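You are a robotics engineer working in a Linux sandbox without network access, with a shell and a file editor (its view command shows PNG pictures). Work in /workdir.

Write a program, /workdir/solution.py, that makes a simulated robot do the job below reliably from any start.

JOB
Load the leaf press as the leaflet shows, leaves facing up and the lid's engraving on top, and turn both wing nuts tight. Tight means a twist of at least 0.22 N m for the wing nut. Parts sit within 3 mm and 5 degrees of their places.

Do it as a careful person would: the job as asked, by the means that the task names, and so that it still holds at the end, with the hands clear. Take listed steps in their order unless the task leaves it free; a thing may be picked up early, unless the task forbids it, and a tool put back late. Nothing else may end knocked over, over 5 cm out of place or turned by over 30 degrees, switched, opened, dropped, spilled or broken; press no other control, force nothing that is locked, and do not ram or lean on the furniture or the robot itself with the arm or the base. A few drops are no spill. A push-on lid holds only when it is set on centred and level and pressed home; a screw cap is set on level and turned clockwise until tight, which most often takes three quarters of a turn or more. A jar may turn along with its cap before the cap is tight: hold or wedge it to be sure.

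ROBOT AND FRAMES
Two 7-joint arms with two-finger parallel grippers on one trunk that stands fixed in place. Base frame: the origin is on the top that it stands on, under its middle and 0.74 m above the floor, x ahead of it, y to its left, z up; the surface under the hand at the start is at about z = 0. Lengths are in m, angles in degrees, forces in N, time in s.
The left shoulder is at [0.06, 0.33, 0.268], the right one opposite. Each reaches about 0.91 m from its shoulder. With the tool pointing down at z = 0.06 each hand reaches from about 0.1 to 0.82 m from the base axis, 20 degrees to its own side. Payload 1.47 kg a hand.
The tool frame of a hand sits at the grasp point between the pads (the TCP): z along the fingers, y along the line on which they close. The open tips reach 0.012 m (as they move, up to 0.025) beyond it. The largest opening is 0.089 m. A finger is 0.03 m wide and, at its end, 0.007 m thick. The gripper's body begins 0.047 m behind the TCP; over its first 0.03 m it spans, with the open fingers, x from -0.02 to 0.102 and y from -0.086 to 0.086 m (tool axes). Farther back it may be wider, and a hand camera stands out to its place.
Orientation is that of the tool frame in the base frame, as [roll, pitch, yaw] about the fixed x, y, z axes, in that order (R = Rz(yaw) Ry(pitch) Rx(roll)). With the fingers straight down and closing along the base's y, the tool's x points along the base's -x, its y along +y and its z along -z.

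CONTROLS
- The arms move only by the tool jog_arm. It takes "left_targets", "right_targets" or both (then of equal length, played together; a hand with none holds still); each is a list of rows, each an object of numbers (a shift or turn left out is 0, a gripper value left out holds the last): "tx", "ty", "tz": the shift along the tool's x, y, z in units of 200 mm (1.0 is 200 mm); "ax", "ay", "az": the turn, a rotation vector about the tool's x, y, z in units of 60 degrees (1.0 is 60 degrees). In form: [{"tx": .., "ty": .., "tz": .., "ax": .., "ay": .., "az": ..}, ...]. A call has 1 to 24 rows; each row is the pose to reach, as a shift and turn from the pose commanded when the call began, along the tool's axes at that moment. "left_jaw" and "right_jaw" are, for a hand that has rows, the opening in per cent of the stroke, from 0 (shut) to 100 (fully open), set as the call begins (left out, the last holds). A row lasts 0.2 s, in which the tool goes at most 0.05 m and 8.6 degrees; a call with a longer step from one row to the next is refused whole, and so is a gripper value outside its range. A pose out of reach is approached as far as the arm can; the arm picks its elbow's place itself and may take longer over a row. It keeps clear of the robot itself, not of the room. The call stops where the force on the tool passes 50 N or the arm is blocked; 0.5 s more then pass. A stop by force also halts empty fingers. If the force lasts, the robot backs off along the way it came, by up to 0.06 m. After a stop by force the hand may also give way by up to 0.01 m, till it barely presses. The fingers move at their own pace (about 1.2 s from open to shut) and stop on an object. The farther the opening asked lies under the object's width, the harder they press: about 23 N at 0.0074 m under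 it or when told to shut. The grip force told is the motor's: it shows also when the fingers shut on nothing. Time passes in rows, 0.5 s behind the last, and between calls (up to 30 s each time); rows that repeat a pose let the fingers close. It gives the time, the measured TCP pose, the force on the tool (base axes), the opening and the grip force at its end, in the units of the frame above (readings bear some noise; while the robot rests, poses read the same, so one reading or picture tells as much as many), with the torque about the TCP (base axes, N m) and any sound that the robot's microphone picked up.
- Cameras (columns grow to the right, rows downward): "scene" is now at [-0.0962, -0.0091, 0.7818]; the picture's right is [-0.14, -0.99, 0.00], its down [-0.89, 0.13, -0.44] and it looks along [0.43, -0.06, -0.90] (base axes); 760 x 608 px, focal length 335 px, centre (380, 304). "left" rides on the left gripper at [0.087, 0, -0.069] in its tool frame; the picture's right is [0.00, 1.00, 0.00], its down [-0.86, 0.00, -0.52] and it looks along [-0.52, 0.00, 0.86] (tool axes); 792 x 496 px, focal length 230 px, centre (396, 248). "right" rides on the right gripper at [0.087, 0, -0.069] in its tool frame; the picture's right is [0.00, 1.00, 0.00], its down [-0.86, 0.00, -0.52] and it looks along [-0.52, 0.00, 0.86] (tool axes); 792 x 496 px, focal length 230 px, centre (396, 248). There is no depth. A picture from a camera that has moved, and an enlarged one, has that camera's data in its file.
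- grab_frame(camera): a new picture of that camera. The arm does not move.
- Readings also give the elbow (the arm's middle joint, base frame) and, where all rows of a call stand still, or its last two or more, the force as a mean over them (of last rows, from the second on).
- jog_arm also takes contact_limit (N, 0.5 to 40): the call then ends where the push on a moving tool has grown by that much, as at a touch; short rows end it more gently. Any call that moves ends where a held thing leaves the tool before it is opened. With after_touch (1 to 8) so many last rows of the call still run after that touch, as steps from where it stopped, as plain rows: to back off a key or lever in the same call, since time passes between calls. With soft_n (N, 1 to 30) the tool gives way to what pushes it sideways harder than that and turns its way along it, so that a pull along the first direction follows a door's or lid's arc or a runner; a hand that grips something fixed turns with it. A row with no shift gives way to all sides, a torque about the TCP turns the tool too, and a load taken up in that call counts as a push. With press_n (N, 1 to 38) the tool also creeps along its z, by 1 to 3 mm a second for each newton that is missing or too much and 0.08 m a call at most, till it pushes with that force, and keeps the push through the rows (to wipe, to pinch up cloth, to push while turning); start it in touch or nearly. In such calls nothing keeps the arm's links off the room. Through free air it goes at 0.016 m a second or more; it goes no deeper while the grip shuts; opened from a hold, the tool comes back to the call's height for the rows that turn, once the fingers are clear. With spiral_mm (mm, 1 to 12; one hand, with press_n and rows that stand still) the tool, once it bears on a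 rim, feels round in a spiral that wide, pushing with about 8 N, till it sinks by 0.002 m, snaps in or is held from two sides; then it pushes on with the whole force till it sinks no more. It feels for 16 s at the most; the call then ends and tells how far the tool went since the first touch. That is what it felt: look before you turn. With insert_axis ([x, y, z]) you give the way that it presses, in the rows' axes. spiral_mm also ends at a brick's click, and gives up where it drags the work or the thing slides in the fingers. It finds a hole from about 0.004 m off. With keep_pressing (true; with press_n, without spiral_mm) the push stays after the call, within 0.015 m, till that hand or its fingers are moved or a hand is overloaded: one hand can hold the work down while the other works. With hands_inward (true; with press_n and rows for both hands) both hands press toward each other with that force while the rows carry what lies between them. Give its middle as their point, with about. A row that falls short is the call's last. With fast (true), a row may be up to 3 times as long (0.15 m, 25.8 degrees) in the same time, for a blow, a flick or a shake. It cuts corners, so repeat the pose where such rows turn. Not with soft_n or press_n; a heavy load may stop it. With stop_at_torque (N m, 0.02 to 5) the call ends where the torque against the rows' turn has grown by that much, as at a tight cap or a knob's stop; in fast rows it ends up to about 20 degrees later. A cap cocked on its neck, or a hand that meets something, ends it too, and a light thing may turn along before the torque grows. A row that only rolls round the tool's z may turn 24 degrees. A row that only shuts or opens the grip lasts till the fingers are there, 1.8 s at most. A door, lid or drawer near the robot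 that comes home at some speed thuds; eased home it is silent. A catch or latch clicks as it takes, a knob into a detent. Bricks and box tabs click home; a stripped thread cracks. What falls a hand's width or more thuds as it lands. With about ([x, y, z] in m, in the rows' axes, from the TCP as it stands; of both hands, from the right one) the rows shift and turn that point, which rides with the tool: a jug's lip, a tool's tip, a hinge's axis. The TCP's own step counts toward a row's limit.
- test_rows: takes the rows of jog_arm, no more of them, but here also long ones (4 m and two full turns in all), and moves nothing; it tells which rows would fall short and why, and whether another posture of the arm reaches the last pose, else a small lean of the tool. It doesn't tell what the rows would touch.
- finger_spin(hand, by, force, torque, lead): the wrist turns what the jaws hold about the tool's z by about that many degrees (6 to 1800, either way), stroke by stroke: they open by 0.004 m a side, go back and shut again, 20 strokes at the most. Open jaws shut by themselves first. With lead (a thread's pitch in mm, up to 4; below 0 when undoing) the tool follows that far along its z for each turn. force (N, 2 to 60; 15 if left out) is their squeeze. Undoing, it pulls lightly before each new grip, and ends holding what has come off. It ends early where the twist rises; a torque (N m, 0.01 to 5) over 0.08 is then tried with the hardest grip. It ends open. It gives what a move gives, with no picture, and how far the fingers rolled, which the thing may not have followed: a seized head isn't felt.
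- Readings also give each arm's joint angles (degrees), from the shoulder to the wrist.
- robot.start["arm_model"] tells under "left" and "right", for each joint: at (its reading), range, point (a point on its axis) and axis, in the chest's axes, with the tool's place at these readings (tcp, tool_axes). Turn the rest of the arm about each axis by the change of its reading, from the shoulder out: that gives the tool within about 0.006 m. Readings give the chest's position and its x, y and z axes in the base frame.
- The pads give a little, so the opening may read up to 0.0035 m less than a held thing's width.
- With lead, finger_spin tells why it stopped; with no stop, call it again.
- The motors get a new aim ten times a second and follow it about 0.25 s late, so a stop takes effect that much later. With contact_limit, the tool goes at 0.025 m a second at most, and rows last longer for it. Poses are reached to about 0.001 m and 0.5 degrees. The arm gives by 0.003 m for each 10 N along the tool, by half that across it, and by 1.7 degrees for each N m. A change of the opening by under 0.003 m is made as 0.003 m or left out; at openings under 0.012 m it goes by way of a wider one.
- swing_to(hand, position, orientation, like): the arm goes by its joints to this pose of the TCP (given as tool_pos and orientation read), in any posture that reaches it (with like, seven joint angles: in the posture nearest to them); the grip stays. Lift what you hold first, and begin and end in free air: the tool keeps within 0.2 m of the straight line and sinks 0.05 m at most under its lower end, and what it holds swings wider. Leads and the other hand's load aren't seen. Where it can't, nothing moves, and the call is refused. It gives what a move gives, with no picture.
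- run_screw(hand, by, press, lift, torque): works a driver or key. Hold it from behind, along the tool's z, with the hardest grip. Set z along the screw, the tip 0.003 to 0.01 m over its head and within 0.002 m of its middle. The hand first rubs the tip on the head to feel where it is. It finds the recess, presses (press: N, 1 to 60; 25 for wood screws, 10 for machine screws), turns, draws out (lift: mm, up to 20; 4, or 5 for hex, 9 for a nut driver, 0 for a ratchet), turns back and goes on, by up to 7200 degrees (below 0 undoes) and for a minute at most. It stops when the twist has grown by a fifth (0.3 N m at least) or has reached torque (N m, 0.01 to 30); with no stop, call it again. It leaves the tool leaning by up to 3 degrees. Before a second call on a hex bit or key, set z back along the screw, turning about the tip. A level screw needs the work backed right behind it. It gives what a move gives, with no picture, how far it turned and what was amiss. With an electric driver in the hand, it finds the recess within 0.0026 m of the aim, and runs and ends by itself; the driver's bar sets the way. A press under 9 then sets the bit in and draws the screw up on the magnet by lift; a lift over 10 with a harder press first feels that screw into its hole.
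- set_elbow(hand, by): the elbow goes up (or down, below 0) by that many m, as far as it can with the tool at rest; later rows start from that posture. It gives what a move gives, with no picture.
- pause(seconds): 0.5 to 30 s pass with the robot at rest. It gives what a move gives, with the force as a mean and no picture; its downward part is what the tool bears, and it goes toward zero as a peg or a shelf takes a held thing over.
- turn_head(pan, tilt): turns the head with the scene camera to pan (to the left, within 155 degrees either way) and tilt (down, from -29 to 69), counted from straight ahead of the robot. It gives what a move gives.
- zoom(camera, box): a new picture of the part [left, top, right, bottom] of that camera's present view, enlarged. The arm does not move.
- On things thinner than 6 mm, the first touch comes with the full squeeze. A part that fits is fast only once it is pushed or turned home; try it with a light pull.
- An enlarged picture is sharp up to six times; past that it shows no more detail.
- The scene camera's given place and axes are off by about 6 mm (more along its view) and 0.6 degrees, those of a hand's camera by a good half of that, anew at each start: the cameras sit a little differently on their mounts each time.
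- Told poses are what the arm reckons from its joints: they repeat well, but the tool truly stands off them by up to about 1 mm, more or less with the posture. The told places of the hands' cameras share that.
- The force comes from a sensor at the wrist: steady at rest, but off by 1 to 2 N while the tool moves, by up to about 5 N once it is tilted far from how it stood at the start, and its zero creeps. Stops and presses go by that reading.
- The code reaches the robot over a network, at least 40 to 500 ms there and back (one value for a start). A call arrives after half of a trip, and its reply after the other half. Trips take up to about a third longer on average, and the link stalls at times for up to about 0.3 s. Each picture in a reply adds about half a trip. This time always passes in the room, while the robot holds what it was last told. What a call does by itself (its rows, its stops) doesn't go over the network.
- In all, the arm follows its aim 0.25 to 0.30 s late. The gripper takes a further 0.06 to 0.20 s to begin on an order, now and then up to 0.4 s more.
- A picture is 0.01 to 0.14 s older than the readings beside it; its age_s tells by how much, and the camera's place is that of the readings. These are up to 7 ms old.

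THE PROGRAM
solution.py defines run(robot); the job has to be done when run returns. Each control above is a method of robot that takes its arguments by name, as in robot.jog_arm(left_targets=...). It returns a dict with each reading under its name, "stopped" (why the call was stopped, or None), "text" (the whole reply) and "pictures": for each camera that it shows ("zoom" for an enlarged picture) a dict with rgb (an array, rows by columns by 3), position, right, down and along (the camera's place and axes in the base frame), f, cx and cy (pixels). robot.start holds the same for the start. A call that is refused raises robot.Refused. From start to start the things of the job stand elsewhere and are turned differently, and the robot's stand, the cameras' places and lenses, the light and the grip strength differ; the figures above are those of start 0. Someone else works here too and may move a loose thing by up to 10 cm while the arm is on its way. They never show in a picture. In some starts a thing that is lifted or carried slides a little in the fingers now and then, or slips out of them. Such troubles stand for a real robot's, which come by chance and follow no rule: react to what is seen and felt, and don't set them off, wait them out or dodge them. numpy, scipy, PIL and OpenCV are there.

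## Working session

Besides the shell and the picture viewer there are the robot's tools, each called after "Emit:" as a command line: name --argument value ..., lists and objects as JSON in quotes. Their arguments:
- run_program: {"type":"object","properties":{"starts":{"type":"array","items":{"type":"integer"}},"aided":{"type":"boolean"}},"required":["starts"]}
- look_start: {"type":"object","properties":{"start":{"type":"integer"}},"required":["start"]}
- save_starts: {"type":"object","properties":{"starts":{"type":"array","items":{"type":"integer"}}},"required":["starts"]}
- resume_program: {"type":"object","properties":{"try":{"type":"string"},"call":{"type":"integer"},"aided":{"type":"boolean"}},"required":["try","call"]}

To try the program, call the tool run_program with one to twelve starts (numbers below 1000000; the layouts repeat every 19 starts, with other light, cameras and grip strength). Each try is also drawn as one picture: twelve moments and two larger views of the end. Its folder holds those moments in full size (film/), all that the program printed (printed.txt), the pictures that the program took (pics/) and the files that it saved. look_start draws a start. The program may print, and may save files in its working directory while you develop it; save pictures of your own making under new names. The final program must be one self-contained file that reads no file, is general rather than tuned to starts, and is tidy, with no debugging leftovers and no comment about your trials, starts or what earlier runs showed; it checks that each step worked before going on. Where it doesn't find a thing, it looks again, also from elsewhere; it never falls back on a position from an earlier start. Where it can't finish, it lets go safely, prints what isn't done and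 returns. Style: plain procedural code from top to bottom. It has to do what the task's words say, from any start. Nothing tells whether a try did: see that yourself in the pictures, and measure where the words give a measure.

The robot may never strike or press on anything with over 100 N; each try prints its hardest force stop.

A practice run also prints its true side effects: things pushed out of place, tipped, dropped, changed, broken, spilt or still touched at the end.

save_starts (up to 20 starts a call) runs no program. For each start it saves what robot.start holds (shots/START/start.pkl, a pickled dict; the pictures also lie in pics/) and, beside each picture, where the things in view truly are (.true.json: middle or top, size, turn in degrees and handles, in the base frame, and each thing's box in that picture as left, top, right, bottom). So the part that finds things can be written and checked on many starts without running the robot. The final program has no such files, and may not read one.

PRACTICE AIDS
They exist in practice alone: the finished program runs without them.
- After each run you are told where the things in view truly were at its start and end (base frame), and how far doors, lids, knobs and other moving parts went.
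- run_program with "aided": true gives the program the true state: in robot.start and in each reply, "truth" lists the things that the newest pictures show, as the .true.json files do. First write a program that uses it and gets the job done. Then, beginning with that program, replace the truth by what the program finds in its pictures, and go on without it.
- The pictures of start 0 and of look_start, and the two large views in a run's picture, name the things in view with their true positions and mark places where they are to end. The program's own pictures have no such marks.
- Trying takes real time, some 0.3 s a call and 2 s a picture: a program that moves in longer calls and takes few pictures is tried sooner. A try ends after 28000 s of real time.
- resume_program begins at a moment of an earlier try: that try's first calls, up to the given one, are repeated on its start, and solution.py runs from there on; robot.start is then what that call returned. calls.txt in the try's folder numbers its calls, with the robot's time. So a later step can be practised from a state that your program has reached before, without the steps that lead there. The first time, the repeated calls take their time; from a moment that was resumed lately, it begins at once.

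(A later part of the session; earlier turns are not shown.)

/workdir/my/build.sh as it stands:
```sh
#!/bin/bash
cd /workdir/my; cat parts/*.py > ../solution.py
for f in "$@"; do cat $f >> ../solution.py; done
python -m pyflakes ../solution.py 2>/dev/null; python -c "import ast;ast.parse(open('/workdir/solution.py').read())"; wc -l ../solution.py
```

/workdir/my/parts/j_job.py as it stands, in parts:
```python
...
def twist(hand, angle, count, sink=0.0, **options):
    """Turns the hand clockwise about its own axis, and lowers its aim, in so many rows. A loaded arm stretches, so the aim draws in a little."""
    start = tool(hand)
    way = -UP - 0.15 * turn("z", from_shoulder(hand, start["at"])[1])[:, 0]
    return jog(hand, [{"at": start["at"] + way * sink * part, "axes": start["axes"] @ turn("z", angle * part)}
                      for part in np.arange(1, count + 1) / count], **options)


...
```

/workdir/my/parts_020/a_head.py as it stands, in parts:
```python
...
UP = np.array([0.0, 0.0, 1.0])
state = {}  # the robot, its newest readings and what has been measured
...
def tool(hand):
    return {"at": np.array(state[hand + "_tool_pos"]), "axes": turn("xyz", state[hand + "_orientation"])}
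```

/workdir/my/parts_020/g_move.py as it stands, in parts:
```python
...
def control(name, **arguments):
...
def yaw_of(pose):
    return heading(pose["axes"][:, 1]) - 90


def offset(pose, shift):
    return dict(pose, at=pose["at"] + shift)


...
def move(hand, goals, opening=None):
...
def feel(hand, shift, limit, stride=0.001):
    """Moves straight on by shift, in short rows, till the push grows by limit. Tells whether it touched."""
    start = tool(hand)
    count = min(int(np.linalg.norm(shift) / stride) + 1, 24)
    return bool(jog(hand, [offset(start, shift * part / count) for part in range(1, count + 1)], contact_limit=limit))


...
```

```bash
cd /workdir/my; cat dev.py mkres.py fn.sh off2.py eng.py tr.py t8.py; cat res.py | head -30; ls ../runs | tail -30
```

```text
# ======== development wrapper (not part of the program)
import pickle as _pk, time as _t, traceback as _tb
_L=open('trace.txt','w',buffering=1); _P=[]; _TR={}; _D=[0]; _N=[0]; _NOW=[0]
np.set_printoptions(precision=4,suppress=True,linewidth=200)
def _w(*a): _L.write(f"{_N[0]:4d} {_NOW[0]:6.1f} "+'  '*_D[0]+' '.join(map(str,a))+'\n')
_C=open('calls2.txt','w',buffering=1)
class _Proxy:
    def __init__(s,r): s._r=r; s.start=r.start; s.Refused=r.Refused
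    def __getattr__(s,n):
        def f(**k):
            _N[0]+=1
            try: r=getattr(s._r,n)(**k)
            except s._r.Refused as e: _w('REFUSED',n,e); raise
            _NOW[0]=r.get('time',_NOW[0])
            h=k.get('hand') or k.get('camera') or ('right' if 'right_targets' in k else 'left')
            if n in('grab_frame','zoom'):
                c=dict(list(r['pictures'].values())[0]); c['png']=cv2.imencode('.jpg',c.pop('rgb'),[1,96])[1]; c['tag']=h+':'+n; c['call']=_N[0]
                c['S']={k:v for k,v in state.items() if k.startswith(('left_','right_'))}; c['truth']=r.get('truth'); c['gain']=state['gain'][h].copy(); c['mount']=state['mount'][h].copy(); c['camera']=state['camera'][h]; c['tw']=state.get('table_warmth'); _P.append(c)
                if r.get('truth'): _TR['now']=r['truth']
            elif n=='test_rows': _C.write(f"{_N[0]} test {h} {r['text'][:200]}\n")
            else:
                snd=[l for l in r['text'].split('\n') if 'sound' in l or 'heard' in l]
                _C.write(f"{_N[0]} {r['time']} {n} {h} n{len(k.get(h+'_targets',[]))} { {a:b for a,b in k.items() if 'targets' not in a and n=='jog_arm'} } {np.round(np.array(r[h+'_tool_pos'])*1e3,1).tolist()} {r[h+'_orientation']} F{r[h+'_ft_force']} T{r[h+'_wrist_torque'][2]} o{r[h+'_opening']} g{r[h+'_gripper_force']} J{np.round(r[h+'_joint angles']).astype(int).tolist()} {r['stopped'] or ''} {snd or ''}\n")
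                if snd: _w('SOUND',snd)
                if r['stopped'] and 'contact_limit' not in k: _w('STOP',r['stopped'])
            return r
        return f
_NM={'base':'press base','nut':'wing nut','washer':'washer','lid':'lid','felt':'felt','red':'red leaf blotter','green':'green leaf blotter','yellow':'yellow leaf blotter'}
def _err(t):
    T=[u for u in _TR.get('now',[]) if _NM[t['kind']] in u['name']]
    s=f"{t['kind']} {np.round(t['at']*1e3,1)} yaw {heading(t['axes'][:,0]):.1f} lean {lean_of(t):.1f}"
    if not T: return s
    u=min(T,key=lambda u:np.hypot(*(u['centre'][:2]-t['at'][:2])))
    return s+f" | err {np.round((t['at']-u['centre'])[:2]*1e3,1)} yaw {wrap(heading(t['axes'][:,0])-u['yaw'],180):.1f} tilt {u['tilt']} z {u['foot_top_z']}"
def _hook(name,post=None,enter=True):
    f=globals()[name]
    def g(*a,**k):
        short=[x if isinstance(x,(str,int)) else x.get('kind','') if isinstance(x,dict) else '' for x in a]
        if enter: _w('>',name,*[x for x in short if x!=''])
        _D[0]+=enter
        try: r=f(*a,**k)
        except Trouble as e:
            if not getattr(e,'told',0): _w('!!',name,e); e.told=1
            raise
        finally: _D[0]-=enter
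        if post: 
            x=post(r,*a)
            if x: _w('=',name,x)
        return r
    globals()[name]=g
for _n in 'prepare load_layer load_washer load_nut move_press move_nut start_nut run_down recover fetch_nut take_nut_on_bolt'.split(): _hook(_n)
for _n in 'stand_up tip_over pick_upright tighten'.split(): _hook(_n,lambda r,*a:str(r))
_hook('run_down',lambda r,*a:str(state['nuts_on']),False)
_hook('find_wings',lambda r,*a:str(r),False)
_hook('fit_plate',lambda r,*a:f"merit {state['dbg']:.2f}" if state['dbg']<1.4 else '',False)
_hook('examine',lambda r,h,t:h[0]+' '+_err(t),False)
_hook('calibrate',lambda r,*a:f"q {r:.2f} {np.round(state['mount'][a[0][0]['hand']][:3]*1e3,1)} mad {state['dbg'][1]*1e3:.2f}",False)
_hook('find_bolt',lambda r,v,near,h:f"{None if r is None else np.round((r-near)[:2]*1e3,2)} s {state['dbg']:.2f}",False)
_hook('fit_nut',lambda r,*a:f"score {r['score']:.0f} "+_err(r),False)
#_hook('find_leaflet',lambda r,*a:f"{r['at']} {heading(r['axes'][:,0]):.1f} board {state['board']['at']} {heading(state['board']['axes'][:,0]):.1f}",False)
_hook('sightings',lambda r,v,k:k+' '+' '.join(f"{np.round(t['at']*1e3).astype(int).tolist()}:{t['score']:.2f}" for t in r[:5]),False)
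_hook('measure_held_plate',lambda r,*a:f"{np.round(state['held']['at']*1e3,2)} {np.round(Rotation.from_matrix(state['held']['axes']@turn('y',180)).as_euler('xyz',degrees=True),2)}",False)
_hook('pick',lambda r,h,t,g:f"{h[0]} {t['kind']} {np.round(state['held']['at']*1e3,1)} yaw {yaw_of(tool(h)):.0f} lean {180-lean_of(tool(h)):.0f} o {state[h+'_opening']} g {state[h+'_gripper_force']}",False)
_hook('slip_over_bolts',lambda r,h,p:f"at {np.round((held_thing()['at']-p['at'])*1e3,1)}",False)
_hook('low_carry',lambda r,*a:f"{r:.3f}",False)
_hook('washer_in_view',lambda r,h,p:f"{None if r is None else np.round((r['at']-p)*1e3,1)}",False)
_fo=fit_outline
def fit_outline(*a,**k):
    r=_fo(*a,**k); _C.write(f"   fit {np.round(r['at']*1e3,1)} lean {lean_of(r):.1f} sup {r['support']:.2f}\n"); return r
_persist=persist
def persist(step,*a):
    _pk.dump({k:v for k,v in state.items() if k not in('robot','pictures','dbg')},open(f'state_{_N[0]}.pkl','wb'))
    return _persist(step,*a)
_T0=_t.time(); _CAP=[7,5400]; _TRB=[0]
class _Stop(Exception): pass
_recover=recover
def recover():
    _TRB[0]+=1
    if _TRB[0]>_CAP[0] or _t.time()-_T0>_CAP[1]: raise _Stop()
    return _recover()
_run=run
def run(robot):
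    t0=_t.time()
    try: (globals().get('_main') or _run)(_Proxy(robot))
    except _Stop: _w('DEV CAP'); print('DEV CAP')
    except BaseException: _w(_tb.format_exc()); raise
    finally: _w('END real',round(_t.time()-t0),'cpu',round(_t.process_time())); _pk.dump(_P,open('log.pkl','wb'))
import sys,base64,zlib
run,call,steps=sys.argv[1],int(sys.argv[2]),sys.argv[3]
b=base64.b64encode(zlib.compress(open(f'/workdir/runs/{run}/state_{call}.pkl','rb').read())).decode()
open('res.py','w').write(f'''
def _main(robot):
    import base64,zlib
    state.update(_pk.loads(zlib.decompress(base64.b64decode("{b}"))))
    state.update(robot.start,robot=robot); _N[0]={call}; state['nuts_on']=dict(state['nuts_on'] or {{}})
    try:
        for step,arg in [{steps}]: persist(step,arg)
        print("DONE")
    except Trouble as t: print("Stopped",t)
    recover(); park("left"); park("right")
''')
c () 
{ 
    awk -v a=$2 -v b=$3 '{n=$1+0; if ($1=="fit") {if(on) print} else {on=(n>=a&&n<=b); if(on&&$2!="test"&&$3!="pause") print}}' $1/calls2.txt | sed "s/jog_arm //; s/stopped in row/SIR/; s/(right hand): //; s/(left hand): //; s/the force on the tool changed.*/force/; s/'contact_limit'/cl/; s/\(_jaw': [0-9]*\)\.[0-9]*/\1/; s/, /,/g" | cut -c1-175
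}
t () 
{ 
    cut -c1-${4:-150} 021_start$1/trace.txt | awk -v a=$2 -v b=$3 '$1>=a&&$1<=b' | grep -v "> recover" | sed 's/  */ /g'
}
from off import *
def VV(c):
    h=c['tag'].split(':')[0]
    state.setdefault('gain',{}); state.setdefault('mount',{}); state.setdefault('camera',{})
    state['gain'][h]=c['gain']; state['mount'][h]=c['mount']; state['camera'][h]=c['camera']; state['table_warmth']=c['tw']
    return V(c)
def at_call(L,n): return [c for c in L if c['call']==n][0]
import re,sys,glob
for run in sys.argv[1:]:
    tr=open(f'/workdir/runs/{run}/trace.txt').read().split('\n'); calls={}
    for l in open(f'/workdir/runs/{run}/calls2.txt'):
        m=re.match(r'(\d+) \S+ (\w+) (\w+) n\d+ (\{.*?\}) (\[.*?\]) (\[.*?\]) F(\[.*?\])',l)
        if m: calls[int(m[1])]=(m[2],m[4],eval(m[5]),eval(m[6]),eval(m[7]),'stopped' in l)
    for i,l in enumerate(tr):
        if '> start_nut' in l:
            a=int(l.split()[0]); e=[x for x in tr[i+1:] if '> run_down' in x or '!!' in x][0]; b=int(e.split()[0]); out=[]
            for n in range(a,b+1):
                if n in calls and 'contact_limit' in calls[n][1]:
                    p=calls[n][2]; p0=p if not out else p0
                    f=calls.get(n+2); u=calls.get(n-1)
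                    out.append(f"({p[0]-p0[0]:.1f},{p[1]-p0[1]:.1f},z{p[2]:.1f}{'' if calls[n][5] else ' free'} dF{f[4][2]-u[4][2]:.1f})" if f else '?')
            print(run[4:],l.split()[-2:],p0[:2],'OK' if 'run_down' in e else 'FAIL',' '.join(out))
import pickle,sys
L=pickle.load(open(f'/workdir/runs/{sys.argv[1]}/log.pkl','rb')); a,b=int(sys.argv[3]),int(sys.argv[4]); last=None
for c in L:
    if a<=c['call']<=b:
        s=[(u['centre'],u['yaw'],u['tilt']) for u in c['truth'] or [] if sys.argv[2] in u['name']]
        if s!=last and s: print(c['call'],s); last=s
from off2 import *
ims=[]
for a in sys.argv[1:]:
    r,n=a.split(':'); L=load(r); c=[c for c in L if c['call']<=int(n)][-1]; ims.append(c['rgb'])
mont(ims,2,sc=0.8)

def _main(robot):
    import base64,zlib
    state.update(_pk.loads(zlib.decompress(base64.b64decode("eJzNWQ10FEW2HkgIJIJmEUEThYaHGvYlw8zkbwIbezBoA4EgRiGL5AydmU56ksn0MNNDEpA1wJIfbEBNR/lxNQqcPN5KBHQjaKDHFVQUePIrmGUTiYpswETlZ1GEvVXVPUkmP7DnPc95feZMV1fdqvvVre/eutVdGlqdMVqHryVyjDTQKwpuN2eXM6RQkSsW5axv+ut0oqOQm0AZ9IYIJ5crWkVBcFrdgncC9ZRBn5BkSohFbcZEI7rHG5ITs4mc4HFwLpEVHYILROOMZpDCorEULqti6Cd4bBweThPoaC7yOLxIp2eBrzcRwc25HK48DNFsTiGVeR4HzMSjjW3QG0l9vuBwiRTrynNyaAamZH1KLJWkh0kYDaiYgstxRr0plkpOJuUEY0AX58wRijAOoykFgTCZTeiWmBhvzo7wOPL4IAPFJxmTYAwoxJuTsYWgoyYZbKLkFH2KOj38EBiydyOR9r6tpCoLMhOp7cFOpCHIUImABlAlGrFJ4lP0MCtjvAlDjceqUoxYwphg1idrOjVzxSGGmMzYEImmeIQrwRxvzI6w8ZxXpMBYDs0IZPbwbzBgRpmSzJoYW4yhPGVUZ2YwEO5lx5J++FlrRJWdGAcV2RE8x9opN+uKpUSHU0TazHpQkpQArTJQHoguMzr1koZ0obucLccw9NG5K8qrTq9l6Ne2/HzW+exkht63NGzs6fHRnBQZzHrcw59bikdj6F3r0LWe8WcMPgDXQU5VoK0tUaBJKfvVggaHk37TzSFIF3nRl0zdsMUM/Ue10NFlcGcHkQH1A+eKj/1yURra3UegVVWpKupMAKxIuZ6LL8YfPx3PgLFMtZDJWdiFpMli0prS4/HF+M0amE4eRMZz58w48v2Wawx9xHpy659fnc3QXx6wfT+JmsdJt3d1JTLR/VW3Nf/9SCWjfL3X9Mmc2nKGPk4KYJtuDtXV+opmV8tsL8YVUNHF/AGxwDp02HJod1cjfV7ZOat1xcidHfbXCrDCXVwPTLxd0PGNz74h3dmD93Wi3tDuPkjmw7ylWjVBY5NRpy5Bdpm6OiO0qT7hVYVt4biGk27r5JbEpmUjZy60nqxjlKOjVob3/3s/WIN/vJVXczUcDNTVObF8qYqQUaKSzrTemxbH0IcJp2B9O7wUyeLh21VxeoIqHrAnNp1WG5Dr0qw9dBQ0OQ7QdXVmYh5KJZ3lMW3VBogen8ijVrTBhbpYcHEpwu3hvF4qh/XCQ5gNKONRfekU8uq0FxnlPXSvXsrQm375sf6R1z7lpFCvY5Eq9VFEqnvj5xEM/efNLZlXDp1i6G2EypwUUsIWycAyYigUUwBbuk6KyBUERBu3dREZY5nrpVUzmyYy9I5t1N4Nm1s4HwDk46RBuZwTjM7aZX48FvziexxqOihJr60SG/L/8BPHG3tBU6wJwNrPJi7KJ6Tr+EQsX00iFkNvIPKa5kgPZ6ecHJtL5TgFUeQ8GoJjF57nPdtGM8qxA8S5b45AVD3gJgjWv7pn4cdvp2gI7izhnE6hqEcQBzTdu4aX/2f/wdN+NRBD8zwc5+oRQ6N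KL+UYKL7a+B+/GoZuJDgIVLHPvQ80nx4f9eqeol+NBOHENZyOgOpjbwwyPnCuBAyfFQks/6GjS6+qK25Ndc3X8ydVJk/XVA/2ihznpIpYL99h8oNo6NQFjFKPVn3qu4HtTtP+olYfKKjbSi/aX9D8TpXvWzsiPrWPUd5HEX7W+V9N+6Ai2B8ol0/UNJ8YhhUxym4Ufj55n6Gf0wYmml/XRpK09cFGv9qINT+s0zTPVTUH4g2+2ef2qtmv7srKJm07e5pouCXNlnuDNXcEb1U+4GjYxVS+QdHJBTC0fFjb9qcdcYyy52rjmM++ns/Q7yPORNVoGL5A0AAfDU4DtMxg6M8u/XXNvJjLxO7+ILt3YNDENAwixzoBg5DP2UQqR2A9HbxXA47SoIY/ukxdMxVDC0ZQB0mhGhY0Zve89h0YNDEVw+0wcQgylAuFG1uBpv+UFu7VDbbT8ES/upCB4NGxtEj/k7og/R0MqFGZFKS/pKv+QLDvTX+A8v9H+oVe5n98JEqwRnXTH8h7e9Q/J5gDPejnpHDWU2gtFOycU8b5AUpRcak/S1IKy8QWiD/uTYzlHjX7tdyv5nuWrCgS+JQf58UgWjGWzDk4FjJ+tgZVjIP8wwPpG6flQ36umXDAohZwnuPPVplhyS7tVNuz7CBNNrfmprKqDUDW0pcsoHSjTDOQtdVpGa1meo273K0019ctme28COt17P66b4z/fA3y+40DMh8Y8VfS7JfOhrz5zjmoHXIhRjobCgUIcP7lQ0nzqcMZEw8m/hekVEOiF/hWj4FmlKFufeOWmk9rpFm9/CvQboIAkVC474S5DCYZyhY7AplpwBsDBaW98yROtwuOyXlmhj4/ZXh72KpdQYnrrvCCXdIfQO6/i51j+PDjjNJ2aKBVOEKR3i039FO+rR3J0N+q8Uupnr7WGnZZJr2/VcekWyDRhoEgu0GRsfg46f3VfUuUKc8cgN4oO47dzCjxW35reNLEkmb1gaGjgrJnmGOYF3Zukn9XkgtSUtHmlnuxzqZRo+OKjM+BI+CjVufcXbNHpyy9M4zuubt2JCDNGsrAQSFgX84HXoHOIcjR+DLsZTPUeO6f+ib2Jcaf9inZcS3zn0EtUxh/KgndkFz/APdLHzD+nGpMQI6v+P/tX/zzwZ6l9O1ZPTcrbzyGiLOaUZpVYtAf4VNKGGmWbt/TtIn+Bprf/Sjy03FWhv60OOTRv2XbyeBHru8rnPfTVkY5ibh27DrUqEePW2n+fKyYufrHGQBNe/Px8Q+Ld0AfmN76Xp2K7uxUSuvm37zc7LvC0M3qqbPr9E4BFdfsGwDn+7UfnVlmgQDT8lPa9XnPHybNp/ffN6yl4ShDn80/ezz3fx5m6KbGi+XXdo0lAFsZwhO6GZ9fnQz9CmE56d38l9vuePA9A8hNu9h+cvJnjJKlZqld2KzM19KfAF35jZ28id9MrIG8elIlWAOFuJrnGLp2RNaZe7hYjq/t5j82zWEndHaQQG1ATlV9U0A+nxQm8pC2eQPn2gKHyy5LoeREi/YuabjLV+gu0VttgofTF/qcooP1eNgSWRps9XA2weWFg7FNlKtkaQCWlKWBLjsRqYID6wo5rV+OXC4/Lsek90sPWSHzJ6QBdrHEzaEu/XPNcmUFaQ2R+v1OzsjImHYDLvyXrhPlnMq0u9vO7J0xKfUEnbTv6rdPTGxQTOUX3hWr1tIyNKNoDLGGP86fRMr4LwKq0kPKZP5MZdqUlzf/ZejhE2XKPefOvbjkRpvy1qjG+qW21alR5JnW2qUXqsZ+svT11IimuTMPFby++6KnYl520prUG/hqI+oGeJEhZP4ohEgb62Q9MA3+TBrydv9Tc87RchnolwZ64ehnzQFjkEwAZyifSSE4PT7SA9gVGOrdj69ua0266zCd+eGur2aP3qzs3hd+9EpdNVbNn+1rkhvHbXqvKbNVkQp+uc086n3681nVyy8Nb6bXH1mYscTWrFzY8vS6TKFW+XL6w5ujPK2Ke2WdT1r0jrJq7phR72xtUyIfLGye9+x7RNN3fDuaE6RJjyQ8wlnwnMgU+Ct9wV/05D/XWjP89Derl69807pJubd8gzdp3eJbgG868By//OM2eu/eydXfjXpJSYqLnSXH7aZTb5RWOB/ZTet+3hDtPLSGzjftWMjsb1PC9EOys2OqadP2aMP5a220/2B9XJn7hS7w/W0VO4ZEa/Bh3+Y5J/okESIKblkKQUdTWE6RhVSRoTfCgXN4eSyQ1yd6rfgtlTRY9HnQ+zar0+GCJceDnp+186EP7vhcXecwF8fZOTtyH/4w2OYK7JyQqNmFQlkaRhyHPOqtboetwAlOFWm15nEuzsOKgsdqgz8gUP7YfjqdNMxqzXGI3VulO4NGsuUlJQD0x9IYuFf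JKwAJct4hXXoHBPAcRQ6J5BtBz8rIwqvHG3Iyzn8waOOkyxUv/fR7KcThsskrI7d4iyc3xC/NWhZ1ZULjF6sm+aQInvVafZDSxZvQy6dBqMjlwbk2XeeTorrAClIebbW6S4qtPheZtzUTDJXJLfBxLhvy/PwkNOPBQbXTxrz+j5AMwg4d5NvdCBMKD01Sf19CR9TgW3qKGZEDWy3XkyYkzfyTbkdG7aL1HyNipIeOg/8yOQdZTArNYx0unDpc6p3R4NaWuq0XaLhTnjX4Xjo64Ts1FpDso8/ezQfubke9/DW6Nnx/O4VEEkheCgWfS+wNQRgZw/Bo5oUlO3xF9Pk1yZn9d4+hH//5/vOlH6TS2+dEFz0h/byndv0Fe+WHJXTMa+dNxmezFTR2fiZYt/chFwv1Q3/0z1f61TqWnSi1KMIDTYvDry+nX4k2Xhx+NoGuvET5516NposHLwrZ+rRbhRtmYwthdW9msfaL035fZq6ns57JbxCrspSxv1z2Nb+8vS9cWtdrW2/Xm6fX04csI5+6a/9IZcyL+16Yfph09aFI6vL2qj0QSa417FwV1j6bnvmmzFXYWpWB1rXT75KaFbLptdPfuTb2axjwOP27qfe2nkmaRpfkontUQE7thyfNWJz1+LDWXWF/gjkSj+ovJnmbTrCgbuVybxMNoNSFF846u3eEMmNEljuVa1UMjzWkFaxsVop2vjxyEKAsuKshKrKx5aGHI+fkPJqZoJx86+1Lvm0Gen/uxVVekEsV8naM5/6XKH3SHfhTSiHHuqhO3460DxEdb27U11acFEle/Af1ULQvFsp27f1WQ4x6cB2Pe1D4E4SXYvF7WZZCkZVicwSfSIk8R6FDw4NeahEl5JLTcoKay/gXqpm2pEdQ/91h7NowTr86DOzMouiEkA0siixDMZ7NgfBUBOd3kUcxHsJL7k3CS1royLkbHiI7wADyrgfRso+NEYWPBZePoQCgmzm1QZnYNHPVS65lt7AxPnNtFl8AycekdWtD72YrFC3TVZ9prV3Xy9VPpT3xoYHa+7Gb4P3t0B+KG/3NdM2S/BkzJjUEtN4c74H96+7fBnhGT6/em9y0NIBLfVa0drW6NOiu09yU5HYojZIrYKvBi8/DTkMVCT6nncoFBlBeXvBAhnrSA1wwxlKmWCqeisEPEzAdYE1VcThcEIYI8OdBDRNJbyqnBH8BTqAKKTR6vN5A2Tn05t47kXIJlA0M5kGfroBpHOXhWPRtCo/kZMk3LY7K9QiFFAzLTaQcImUXQKDIIfIBRmKWcnakCn0oNgDSFO3jsqasE4lR7o0/fo2Tffp/Ad3tCwg="))))
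    state.update(robot.start,robot=robot); _N[0]=532; state['nuts_on']=dict(state['nuts_on'] or {})
    try:
        for step,arg in [(load_nut,0),(load_nut,1)]: persist(step,arg)
        print("DONE")
    except Trouble as t: print("Stopped",t)
    recover(); park("left"); park("right")
013_start8
014_start2
015_start0
016_start0
017_start0
017_start1
017_start17
017_start18
017_start2
017_start8
018_start0
018_start1
018_start11
018_start17
018_start5
018_start8
019_start0
020_start0
021_start1
021_start11
021_start13
021_start14
021_start15
021_start16
021_start17
021_start18
021_start2
021_start5
021_start8
021_start9
```

```bash
cd /workdir/runs; . ../my/fn.sh; ls 021_start17 | head -40; t 17 460 760 170 | head -70; python ../my/eng.py 021_start2 021_start9 021_start13 021_start16 021_start17 021_start11 021_start8 020_start0 2>&1 | cut -c1-420
```

```text
calls.txt
calls2.txt
film
film.png
log.pkl
pics
printed.txt
solution.py
state_0.pkl
state_157.pkl
state_193.pkl
state_227.pkl
state_258.pkl
state_26.pkl
state_293.pkl
state_328.pkl
state_359.pkl
state_390.pkl
state_54.pkl
trace.txt
 471 711.1 = fit_nut score 126 nut [ 71.2 -463.3 5.3] yaw 94.3 lean 117.0 | err [-0.8 0.7] yaw -0.7 tilt 117 z [-0.005, 0.016]
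 471 711.1 = examine r nut [ 71.2 -463.3 5.3] yaw 94.3 lean 117.0 | err [-0.8 0.7] yaw -0.7 tilt 117 z [-0.005, 0.016]
 477 722.3 = find_bolt [ 0. -0.48] s 0.34
 478 722.3 = find_bolt [ 0.12 -0.36] s 0.65
 478 722.3 = examine r base [ 367.2 -282.1 24. ] yaw 90.5 lean 0.0 | err [ 0.2 -0.1] yaw -0.5 tilt 0 z [0.009, 0.073]
 478 722.3 > fetch_nut right
 490 736.2 = fit_nut score 164 nut [ 142.6 -514.9 6.6] yaw -30.5 lean 90.0 | err [-0.4 0.1] yaw 0.5 tilt 90 z [0.0, 0.014]
 490 736.2 = examine r nut [ 142.6 -514.9 6.6] yaw -30.5 lean 90.0 | err [-0.4 0.1] yaw 0.5 tilt 90 z [0.0, 0.014]
 490 736.2 > move_nut nut
 497 750.9 = pick r nut [-9. 0. 19.1] yaw -210 lean 0 o 0.012 g 27.9
 498 750.9 = low_carry 0.052
 520 785.9 = fit_nut score 158 nut [ 277. -200.7 15.6] yaw 67.3 lean 90.0 | err [1. 0.3] yaw -0.7 tilt 90 z [0.004, 0.027]
 520 785.9 = examine l nut [ 277. -200.7 15.6] yaw 67.3 lean 90.0 | err [1. 0.3] yaw -0.7 tilt 90 z [0.004, 0.027]
 520 785.9 > tip_over left nut
 526 798.9 = tip_over True
 539 809.8 = fit_nut score 111 nut [ 280. -200. 14.3] yaw 66.0 lean 117.0 | err [0. 1.] yaw -1.0 tilt 117 z [0.004, 0.025]
 539 809.8 = examine l nut [ 280. -200. 14.3] yaw 66.0 lean 117.0 | err [0. 1.] yaw -1.0 tilt 117 z [0.004, 0.025]
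 539 809.8 > stand_up nut
 545 823.8 = pick l nut [-9.8 -0. 20.3] yaw -204 lean 0 o 0.0355 g 28.6
 555 843.0 = stand_up True
 571 864.2 = fit_nut score 70 nut [ 356.7 -289.9 72.5] yaw -132.6 lean 0.0 | err [-0.3 0.1] yaw 0.4 tilt 0 z [0.063, 0.082]
 571 864.2 = examine r nut [ 356.7 -289.9 72.5] yaw -132.6 lean 0.0 | err [-0.3 0.1] yaw 0.4 tilt 0 z [0.063, 0.082]
 571 864.2 > pick_upright right nut
 579 878.3 = pick_upright True
 579 878.3 > start_nut right 0
 584 883.8 = find_bolt [-0.24 -0.12] s 0.81
 663 997.8 !! start_nut the wing nut doesn't take the thread
 670 1009.4 > load_nut 0
 675 1012.6 = find_bolt [-0.72 -0.24] s 0.33
 676 1012.6 = find_bolt [-0.72 -0.48] s 0.57
 676 1012.6 = examine r base [ 368.7 -283. 24. ] yaw 88.7 lean 0.0 | err [-0.3 0. ] yaw -0.3 tilt 0 z [0.009, 0.073]
 676 1012.6 > fetch_nut right
 688 1023.7 = fit_nut score 70 nut [ 357.1 -290. 72.5] yaw -133.2 lean 0.0 | err [-0.9 -0. ] yaw -0.2 tilt 0 z [0.063, 0.082]
 688 1023.7 = examine r nut [ 357.1 -290. 72.5] yaw -133.2 lean 0.0 | err [-0.9 -0. ] yaw -0.2 tilt 0 z [0.063, 0.082]
 688 1023.7 > pick_upright right nut
 696 1038.1 = pick_upright True
 696 1038.1 > start_nut right 0
 701 1043.6 = find_bolt [ 0. -0.36] s 0.79
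start2 ['left', '0'] [346.0, -141.9] OK (0.0,0.0,z109.5 dF-2.5)
start2 ['left', '1'] [381.0, -8.2] OK (0.0,0.0,z112.0 dF-2.5)
start9 ['left', '0'] [346.4, -193.6] OK (0.0,0.0,z108.5 dF-2.1)
start9 ['left', '1'] [353.1, -55.0] OK (0.0,0.0,z109.4 dF-1.2)
start13 ['left', '0'] [353.0, -183.7] OK (0.0,0.0,z109.4 dF-2.3)
start13 ['left', '1'] [368.9, -46.7] OK (0.0,0.0,z109.0 dF-2.0)
start16 ['left', '0'] [326.9, -142.3] OK (0.0,0.0,z109.4 dF-2.4)
start16 ['left', '1'] [397.8, 79.9] FAIL (0.0,0.0,z109.3 dF-0.4) (0.1,0.3,z109.0 dF0.1) (0.1,-0.3,z109.1 dF-0.2) (-0.4,1.2,z109.1 dF-0.1) (1.7,-0.5,z110.7 dF0.1) (-0.3,1.4,z109.2 dF0.1) (2.5,0.8,z110.7 dF0.1) (-0.8,0.7,z109.4 dF0.2) (1.4,-1.4,z110.7 dF0.0)
start16 ['left', '1'] [397.0, 81.7] FAIL (0.0,0.0,z109.3 dF-0.1) (0.4,0.8,z110.6 dF-0.2) (-0.4,-0.6,z109.5 dF-0.2) (0.2,-0.1,z109.2 dF0.1) (0.4,-0.6,z109.8 dF-0.1) (-0.2,0.6,z109.3 dF0.0) (1.6,-0.3,z110.9 dF-0.4) (-1.3,-0.5,z111.2 dF0.0) (0.9,-1.4,z111.0 dF-0.2)
start16 ['left', '1'] [396.8, 82.7] OK (0.0,0.0,z108.6 dF0.4) (-0.3,0.7,z108.8 dF0.3) (-0.7,-1.1,z110.0 dF-0.2) (-0.3,-0.1,z108.5 dF-0.1) (0.4,-0.2,z109.0 dF-0.5) (-0.4,1.3,z109.0 dF0.0) (1.3,0.3,z110.3 dF0.0) (-2.1,0.8,z109.4 dF-3.6)
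start17 ['right', '0'] [367.7, -352.7] FAIL (0.0,0.0,z108.5 dF-0.1) (-0.5,1.9,z109.8 dF0.2) (-0.5,-0.8,z108.4 dF0.0) (-0.8,0.0,z110.0 dF0.1) (0.3,0.6,z108.4 dF0.0) (-0.9,1.4,z109.8 dF-0.1) (0.6,1.0,z108.3 dF-0.1) (-0.1,-0.8,z108.5 dF0.0) (1.0,-0.2,z109.7 dF0.0)
start17 ['right', '0'] [367.1, -353.2] FAIL (0.0,0.0,z108.2 dF-0.1) (0.5,0.5,z109.7 dF0.0) (-0.1,-1.4,z108.0 dF-0.1) (-0.9,0.1,z109.6 dF-0.3) (1.5,0.0,z109.6 dF0.0) (-1.0,0.9,z109.8 dF-0.3) (1.5,0.7,z109.6 dF-0.1) (-1.0,-1.5,z108.2 dF0.0) (1.2,-0.8,z109.7 dF0.2)
start17 ['right', '0'] [365.9, -356.4] FAIL (0.0,0.0,z108.5 dF-0.1) (0.8,1.3,z108.8 dF-0.2) (-0.3,-0.5,z108.7 dF-0.2) (-0.7,0.8,z110.1 dF-0.2) (1.1,-0.4,z108.6 dF-0.1) (-0.8,1.7,z110.1 dF0.0) (1.3,0.8,z108.6 dF0.2) (0.2,0.1,z108.8 dF0.0) (1.4,0.0,z110.1 dF0.2)
start17 ['right', '0'] [364.4, -357.1] FAIL (0.0,0.0,z108.7 dF0.0) (0.8,1.1,z109.9 dF-0.1) (1.0,-1.2,z108.5 dF0.0) (-0.9,0.5,z110.0 dF0.1) (1.1,-0.1,z110.0 dF0.0) (-1.4,1.0,z109.9 dF0.0) (1.4,1.2,z110.0 dF-0.1) (-0.7,-1.5,z108.7 dF-0.1) (1.3,-1.5,z110.1 dF-0.1)
start17 ['right', '0'] [363.4, -359.2] FAIL (0.0,0.0,z108.8 dF-0.2) (0.4,1.1,z110.2 dF0.0) (-0.3,-0.8,z108.8 dF0.0) (-1.6,-0.5,z108.7 dF0.0) (1.2,0.8,z110.1 dF0.0) (-0.8,1.3,z110.1 dF0.0) (1.4,1.3,z109.9 dF0.0) (-1.2,-0.3,z108.5 dF0.0) (1.3,-1.8,z110.4 dF0.0)
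start11 ['left', '0'] [363.4, -359.2] FAIL 
start8 ['left', '0'] [353.2, -193.5] OK (0.0,0.0,z109.2 dF-2.1)
start0 ['left', '0'] [348.4, -180.5] OK (0.0,0.0,z109.3 dF-1.9)
start0 ['left', '1'] [359.0, -42.0] OK (0.0,0.0,z109.7 dF-2.0)
```

```bash
cd /workdir/my; python tr.py 021_start17 "wing nut" 560 720; echo; python tr.py 021_start16 "wing nut" 700 1100 | tail -30; cd ../runs; . ../my/fn.sh; c 021_start17 572 612
```

```text
563 [([0.072, -0.464, 0.006], 95.0, 117), ([0.357, -0.29, 0.072], 47.0, 0)]
584 [([0.072, -0.464, 0.006], 95.0, 117), ([0.281, -0.352, 0.126], 0.0, 1)]
674 [([0.072, -0.464, 0.006], 95.0, 117), ([0.358, -0.29, 0.072], 47.0, 0)]
701 [([0.072, -0.464, 0.006], 95.0, 117), ([0.281, -0.352, 0.126], 0.0, 0)]

714 [([0.304, -0.02, 0.016], 30.0, 90), ([0.274, 0.013, 0.076], -13.0, 0)]
813 [([0.329, -0.048, 0.019], -98.0, 0), ([0.274, 0.013, 0.076], -13.0, 0)]
834 [([0.324, 0.124, 0.126], 150.0, 1), ([0.274, 0.013, 0.076], -13.0, 0)]
928 [([0.331, -0.046, 0.019], -99.0, 0), ([0.275, 0.011, 0.076], -11.0, 0)]
954 [([0.322, 0.126, 0.126], 150.0, 0), ([0.275, 0.011, 0.076], -11.0, 0)]
1048 [([0.332, -0.045, 0.019], -99.0, 0), ([0.276, 0.01, 0.076], -9.0, 0)]
1074 [([0.321, 0.127, 0.127], 150.0, 0), ([0.276, 0.01, 0.076], -9.0, 0)]
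573 868.8 right n14 {'right_jaw': 51} [356.0,-289.7,129.9] [-179.9,0.2,-42.5] F[0.4,0.0,-0.2] T-0.01 o0.0461 g0.1 J[-55,-51,61,155,48,66,12]  
574 870.4 right n1 {cl: 6} [356.5,-289.1,106.1] [-179.9,0.2,-42.4] F[0.6,0.1,-0.2] T-0.01 o0.0461 g0.0 J[-56,-48,66,157,51,60,11]  
575 872.4 right n7 {cl: 3} [357.4,-290.0,99.4] [-179.9,0.2,-42.4] F[0.5,-0.2,-0.1] T-0.01 o0.0461 g0.1 J[-56,-47,67,157,52,59,11]  
576 873.3 right n1 {'right_jaw': 35} [357.3,-290.0,99.3] [-179.9,0.2,-42.4] F[0.5,-0.1,0.2] T-0.01 o0.0353 g18.1 J[-56,-47,67,157,52,59,11]  
577 874.5 right n1 {'right_jaw': 51} [357.4,-290.0,99.3] [-179.8,-0.2,-42.4] F[0.7,-0.2,-0.1] T0.0 o0.0461 g0.1 J[-57,-48,68,157,53,59,10]  
578 876.7 right n8 {} [357.1,-290.1,99.1] [-179.9,-0.2,47.6] F[0.8,0.4,-0.2] T-0.01 o0.0461 g0.2 J[-43,-33,55,159,37,48,-68]  
579 878.3 right n1 {'right_jaw': 0} [357.0,-290.3,99.1] [-180.0,-0.1,47.6] F[0.7,0.2,-0.3] T0.0 o0.0031 g24.9 J[-43,-33,55,159,37,48,-68]  
581 879.6 right n3 {} [357.4,-289.4,130.2] [-180.0,-0.1,47.6] F[0.8,-0.3,-0.5] T-0.01 o0.0031 g25.5 J[-41,-38,50,157,35,55,-67]  
582 882.4 right n11 {} [280.2,-352.0,153.3] [179.9,0.2,0.1] F[0.7,0.0,-0.3] T0.0 o0.0031 g25.1 J[-46,-62,40,166,36,73,-37]  
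585 887.5 right n15 {} [367.3,-352.4,121.7] [179.6,0.2,85.5] F[0.4,0.1,-0.3] T-0.01 o0.0031 g25.3 J[-39,-28,37,158,22,47,-106]  
586 888.9 right n4 {} [367.5,-352.6,113.2] [-179.9,0.0,86.0] F[0.7,-0.1,-0.1] T-0.01 o0.0031 g24.9 J[-40,-26,37,158,22,45,-107]  
587 890.5 right n5 {} [367.5,-352.6,113.2] [-179.9,0.0,86.0] F[0.6,-0.1,-0.1] T-0.01 o0.0031 g25.1 J[-40,-26,37,158,22,45,-107]  
588 892.1 right n5 {} [367.7,-351.5,113.1] [-179.9,0.0,86.0] F[0.7,-0.4,-0.3] T0.0 o0.0031 g25.8 J[-40,-26,37,158,22,45,-106]  
589 893.7 right n5 {} [367.5,-352.4,113.1] [-179.9,0.0,85.5] F[0.7,-0.4,-0.5] T0.0 o0.0031 g25.9 J[-40,-26,37,158,22,45,-106]  
590 895.3 right n5 {} [367.5,-352.4,113.0] [-179.9,0.0,86.0] F[0.7,-0.3,-0.2] T0.0 o0.0031 g25.4 J[-39,-26,37,158,22,45,-107]  
592 898.6 right n9 {cl: 3} [367.7,-352.7,108.5] [179.9,-0.2,86.0] F[0.3,-0.3,0.5] T-0.01 o0.0031 g25.6 J[-39,-25,37,158,22,44,-107] SIR 8 force
593 899.8 right n3 {} [367.7,-352.6,112.6] [179.9,-0.2,86.1] F[0.5,0.0,-0.5] T0.0 o0.0031 g25.3 J[-39,-25,37,158,22,45,-107]  
595 902.2 right n3 {} [367.5,-352.4,113.3] [179.9,-0.2,86.1] F[0.6,-0.1,-0.4] T-0.01 o0.0031 g25.5 J[-39,-26,37,158,22,45,-107]  
596 903.6 right n4 {} [368.0,-351.2,112.8] [-180.0,0.1,85.7] F[0.5,-0.3,-0.3] T-0.01 o0.0031 g25.3 J[-39,-25,37,158,21,45,-106]  
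597 905.2 right n5 {} [368.0,-351.1,112.8] [-180.0,0.1,85.7] F[0.6,-0.2,-0.2] T-0.01 o0.0031 g25.2 J[-39,-25,37,158,21,45,-106]  
598 906.8 right n5 {} [366.8,-351.9,113.5] [180.0,0.0,86.2] F[0.6,-0.1,-0.2] T-0.01 o0.0031 g25.0 J[-39,-26,37,158,21,45,-106]  
599 908.3 right n5 {} [368.0,-351.3,113.3] [-179.9,0.0,85.7] F[0.5,-0.1,-0.6] T-0.01 o0.0031 g25.2 J[-39,-25,37,158,21,45,-106]  
600 910.0 right n5 {} [368.1,-351.3,113.3] [180.0,0.0,85.7] F[0.6,-0.3,-0.6] T-0.01 o0.0031 g24.5 J[-39,-25,37,158,21,45,-106]  
601 911.6 right n5 {} [367.1,-350.6,113.1] [-179.9,0.0,85.7] F[0.7,-0.3,-0.4] T-0.01 o0.0031 g25.3 J[-39,-26,37,158,22,45,-106]  
603 914.5 right n9 {cl: 3} [367.2,-350.8,109.8] [180.0,0.0,86.2] F[0.4,0.1,0.0] T-0.01 o0.0031 g25.4 J[-39,-25,37,158,21,44,-106] SIR 6 force
604 915.7 right n3 {} [367.3,-350.7,113.5] [180.0,0.0,86.2] F[0.7,-0.1,-0.3] T-0.01 o0.0031 g25.1 J[-39,-26,37,158,21,45,-106]  
606 918.0 right n3 {} [367.2,-350.6,113.5] [180.0,0.1,86.2] F[0.6,-0.1,-0.4] T-0.01 o0.0031 g25.8 J[-39,-26,37,158,21,45,-106]  
607 919.4 right n4 {} [367.4,-352.8,112.6] [180.0,0.1,85.7] F[0.6,0.1,-0.6] T0.0 o0.0031 g25.3 J[-39,-25,37,158,21,45,-106]  
608 921.0 right n5 {} [367.1,-353.9,113.4] [179.8,-0.4,85.7] F[0.4,-0.1,-0.4] T0.0 o0.0031 g25.7 J[-39,-26,36,158,22,45,-107]  
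609 922.6 right n5 {} [368.3,-353.3,113.4] [180.0,0.0,86.2] F[0.6,0.0,-0.3] T-0.01 o0.0031 g25.3 J[-39,-25,36,158,21,45,-106]  
610 924.2 right n5 {} [367.3,-353.1,113.3] [-180.0,0.0,85.7] F[0.5,0.1,-0.4] T-0.01 o0.0031 g25.2 J[-39,-26,36,158,21,45,-106]  
612 927.4 right n9 {cl: 3} [367.2,-353.5,108.4] [-180.0,-0.1,85.7] F[0.5,-0.3,0.2] T-0.01 o0.0031 g25.5 J[-39,-25,37,158,21,44,-106] SIR 7 force
```

```bash
cd /workdir/my; python mkres.py 021_start17 390 "(load_nut,0)"; python - <<'E'
s=open('res.py').read()
head=s[:s.index("    try:")].replace("_N[0]=390","_N[0]=592")
open('res_head17.py','w').write(head)
open('res.py','w').write(head+'''
    hand='right'
    def pull(tag):
        seated=tool(hand)
        move(hand,[offset(seated,0.004*UP)])
        r=control("pause",seconds=0.6); print(tag,'z',round(seated['at'][2]*1e3,1),'yaw',round(yaw_of(seated),1),'pull',r[hand+'_ft_force'],r[hand+'_tool_pos'])
        ok=r[hand+'_ft_force'][2]<-1.4
        if not ok: feel(hand,-0.008*UP,3)
        return ok
    for a in (5,10,20,45,90):
        twist(hand,0,2,0.002); print(state[hand+'_ft_force'])
        twist(hand,a,max(2,a//10)); print(state[hand+'_ft_force'],state[hand+'_wrist_torque'])
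        twist(hand,0,2,-0.002)
        if pull(a): break
''')
E
./build.sh dev.py res.py
```

```text
1793 ../solution.py
```

Emit:
resume_program --try "021_start17" --call 592 --aided true

```text
start 17: the program ran to its end; ended at 904 s after 5 calls; force stops 0; side effects: press nut1 is still touched; picture: runs/022_start17/film.png
truly, at the start (base frame, m): press base middle [0.4, -0.261, 0.041], turned -45.0 degrees; felt pad middle [0.443, -0.07, 0.024], turned -89.0 degrees; red leaf blotter middle [0.349, -0.495, 0.024], turned -89.0 degrees; yellow leaf blotter middle [0.247, -0.072, 0.024], turned -89.0 degrees; green leaf blotter middle [0.447, -0.494, 0.024], turned -89.0 degrees; felt pad middle [0.251, -0.496, 0.024], turned -89.0 degrees; press lid middle [0.345, -0.071, 0.027], turned -89.0 degrees; steel washer middle [0.252, -0.258, 0.02], turned -89.0 degrees; steel washer middle [0.252, -0.31, 0.02], turned -89.0 degrees; wing nut middle [0.144, -0.451, 0.007], turned 143.0 degrees; wing nut middle [0.143, -0.515, 0.007], turned -31.0 degrees; letter n block middle [0.4, 0.068, 0.021], turned -84.0 degrees; leaf press leaflet middle [0.619, -0.274, 0.133], turned -91.0 degrees; letter y block middle [0.325, 0.068, 0.021], turned -84.0 degrees; letter o block middle [0.4, 0.13, 0.021], turned -95.0 degrees; teal project board middle [0.347, -0.283, 0.011], turned -89.0 degrees
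truly, at the end (base frame, m): press base middle [0.369, -0.283, 0.043], turned -90.0 degrees; felt pad middle [0.369, -0.282, 0.05], turned -90.0 degrees; red leaf blotter middle [0.369, -0.283, 0.034], turned 91.0 degrees; yellow leaf blotter middle [0.369, -0.283, 0.039], turned -90.0 degrees; green leaf blotter middle [0.369, -0.283, 0.044], turned 90.0 degrees; felt pad middle [0.368, -0.283, 0.029], turned 90.0 degrees; press lid middle [0.368, -0.282, 0.059], turned -90.0 degrees; steel washer middle [0.369, -0.352, 0.068], turned 157.0 degrees; steel washer middle [0.368, -0.212, 0.066], turned -59.0 degrees; wing nut middle [0.072, -0.464, 0.006], turned 95.0 degrees; wing nut middle [0.368, -0.352, 0.085], turned 81.0 degrees; teal project board middle [0.347, -0.283, 0.011], turned -89.0 degrees; leaf press leaflet middle [0.619, -0.274, 0.133], turned -91.0 degrees; letter a block middle [0.325, 0.39, 0.021], turned -90.0 degrees; thumb nut middle [0.25, 0.39, 0.017], turned 90.0 degrees; letter k block middle [0.4, 0.39, 0.021], turned -95.0 degrees
[-1.9, 0.2, 5.4]
[-2.1, 0.5, 5.4] [0.03, 0.13, 0.03]
5 z 108.3 yaw -99.2 pull [0.5, -0.1, -3.5] [0.3678, -0.3526, 0.1115]
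```

```bash
cd /workdir/my; python - <<'E'
head=open('res_head17.py').read()
open('res.py','w').write(head+'''
    hand='right'
    def pull(tag):
        seated=tool(hand)
        move(hand,[offset(seated,0.004*UP)])
        r=control("pause",seconds=0.6); print(tag,'z',round(seated['at'][2]*1e3,1),'yaw',round(yaw_of(seated),1),'pull',r[hand+'_ft_force'],r[hand+'_tool_pos'])
        ok=r[hand+'_ft_force'][2]<-1.4
        if not ok: feel(hand,-0.008*UP,3)
        return ok
    for d in (0.002,0.004,0.007):
        twist(hand,0,2,d); print(state[hand+'_ft_force'],state[hand+'_tool_pos'],state[hand+'_orientation'])
        twist(hand,0,2,-d)
        if pull(d): return
    for a in (-5,1,3,10):
        twist(hand,a,2); print(state[hand+'_ft_force'],state[hand+'_wrist_torque'])
        if pull(a): return
''')
E
./build.sh dev.py res.py
```

```text
1795 ../solution.py
```

Emit:
resume_program --try "021_start17" --call 592 --aided true

```text
start 17: the program ran to its end; ended at 939 s after 31 calls; force stops 0; side effects: press nut1 is still touched; picture: runs/023_start17/film.png
truly, at the start (base frame, m): press base middle [0.4, -0.261, 0.041], turned -45.0 degrees; felt pad middle [0.443, -0.07, 0.024], turned -89.0 degrees; red leaf blotter middle [0.349, -0.495, 0.024], turned -89.0 degrees; yellow leaf blotter middle [0.247, -0.072, 0.024], turned -89.0 degrees; green leaf blotter middle [0.447, -0.494, 0.024], turned -89.0 degrees; felt pad middle [0.251, -0.496, 0.024], turned -89.0 degrees; press lid middle [0.345, -0.071, 0.027], turned -89.0 degrees; steel washer middle [0.252, -0.258, 0.02], turned -89.0 degrees; steel washer middle [0.252, -0.31, 0.02], turned -89.0 degrees; wing nut middle [0.144, -0.451, 0.007], turned 143.0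 degrees; wing nut middle [0.143, -0.515, 0.007], turned -31.0 degrees; letter n block middle [0.4, 0.068, 0.021], turned -84.0 degrees; leaf press leaflet middle [0.619, -0.274, 0.133], turned -91.0 degrees; letter y block middle [0.325, 0.068, 0.021], turned -84.0 degrees; letter o block middle [0.4, 0.13, 0.021], turned -95.0 degrees; teal project board middle [0.347, -0.283, 0.011], turned -89.0 degrees
truly, at the end (base frame, m): press base middle [0.368, -0.282, 0.041], turned -89.0 degrees; felt pad middle [0.367, -0.281, 0.048], turned -89.0 degrees; red leaf blotter middle [0.368, -0.282, 0.032], turned 91.0 degrees; yellow leaf blotter middle [0.368, -0.282, 0.037], turned -89.0 degrees; green leaf blotter middle [0.368, -0.282, 0.042], turned 91.0 degrees; felt pad middle [0.368, -0.282, 0.027], turned 91.0 degrees; press lid middle [0.367, -0.281, 0.057], turned -89.0 degrees; steel washer middle [0.369, -0.351, 0.065], turned 158.0 degrees; steel washer middle [0.367, -0.212, 0.065], turned -61.0 degrees; wing nut middle [0.072, -0.464, 0.006], turned 95.0 degrees; wing nut middle [0.369, -0.352, 0.082], turned 77.0 degrees; teal project board middle [0.347, -0.283, 0.011], turned -89.0 degrees; leaf press leaflet middle [0.619, -0.274, 0.133], turned -91.0 degrees; letter a block middle [0.325, 0.39, 0.021], turned -90.0 degrees; thumb nut middle [0.25, 0.39, 0.017], turned 90.0 degrees; letter k block middle [0.4, 0.39, 0.021], turned -95.0 degrees
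[-1.9, 0.2, 5.4] [0.3678, -0.3526, 0.1082] [180.0, -0.2, 86.1]
0.002 z 108.3 yaw -93.9 pull [0.7, -0.1, -0.4] [0.3676, -0.3529, 0.1122]
[-1.5, -0.7, 8.6] [0.3684, -0.3527, 0.1081] [179.8, -0.3, 86.1]
0.004 z 108.3 yaw -93.9 pull [0.8, 0.1, -0.6] [0.3679, -0.3527, 0.1125]
[-3.0, 0.9, 15.1] [0.3691, -0.3525, 0.1084] [179.6, -0.3, 86.1]
0.007 z 108.4 yaw -94.0 pull [0.4, -0.2, -0.7] [0.3684, -0.3523, 0.1123]
[0.6, -0.3, 0.0] [0.02, 0.07, 0.0]
-5 z 108.4 yaw -89.1 pull [0.9, 0.1, -0.4] [0.3681, -0.3523, 0.1127]
[0.8, -0.2, 0.1] [0.02, 0.11, -0.01]
1 z 108.4 yaw -90.0 pull [0.7, 0.0, -0.4] [0.3678, -0.3524, 0.1124]
[0.8, 0.0, -0.2] [0.01, 0.1, -0.01]
3 z 108.5 yaw -93.1 pull [0.8, 0.0, -0.4] [0.3681, -0.3523, 0.1126]
[0.6, -0.2, -0.3] [0.05, 0.1, -0.01]
10 z 108.3 yaw -103.2 pull [0.5, 0.1, -0.4] [0.3681, -0.3523, 0.1128]
```

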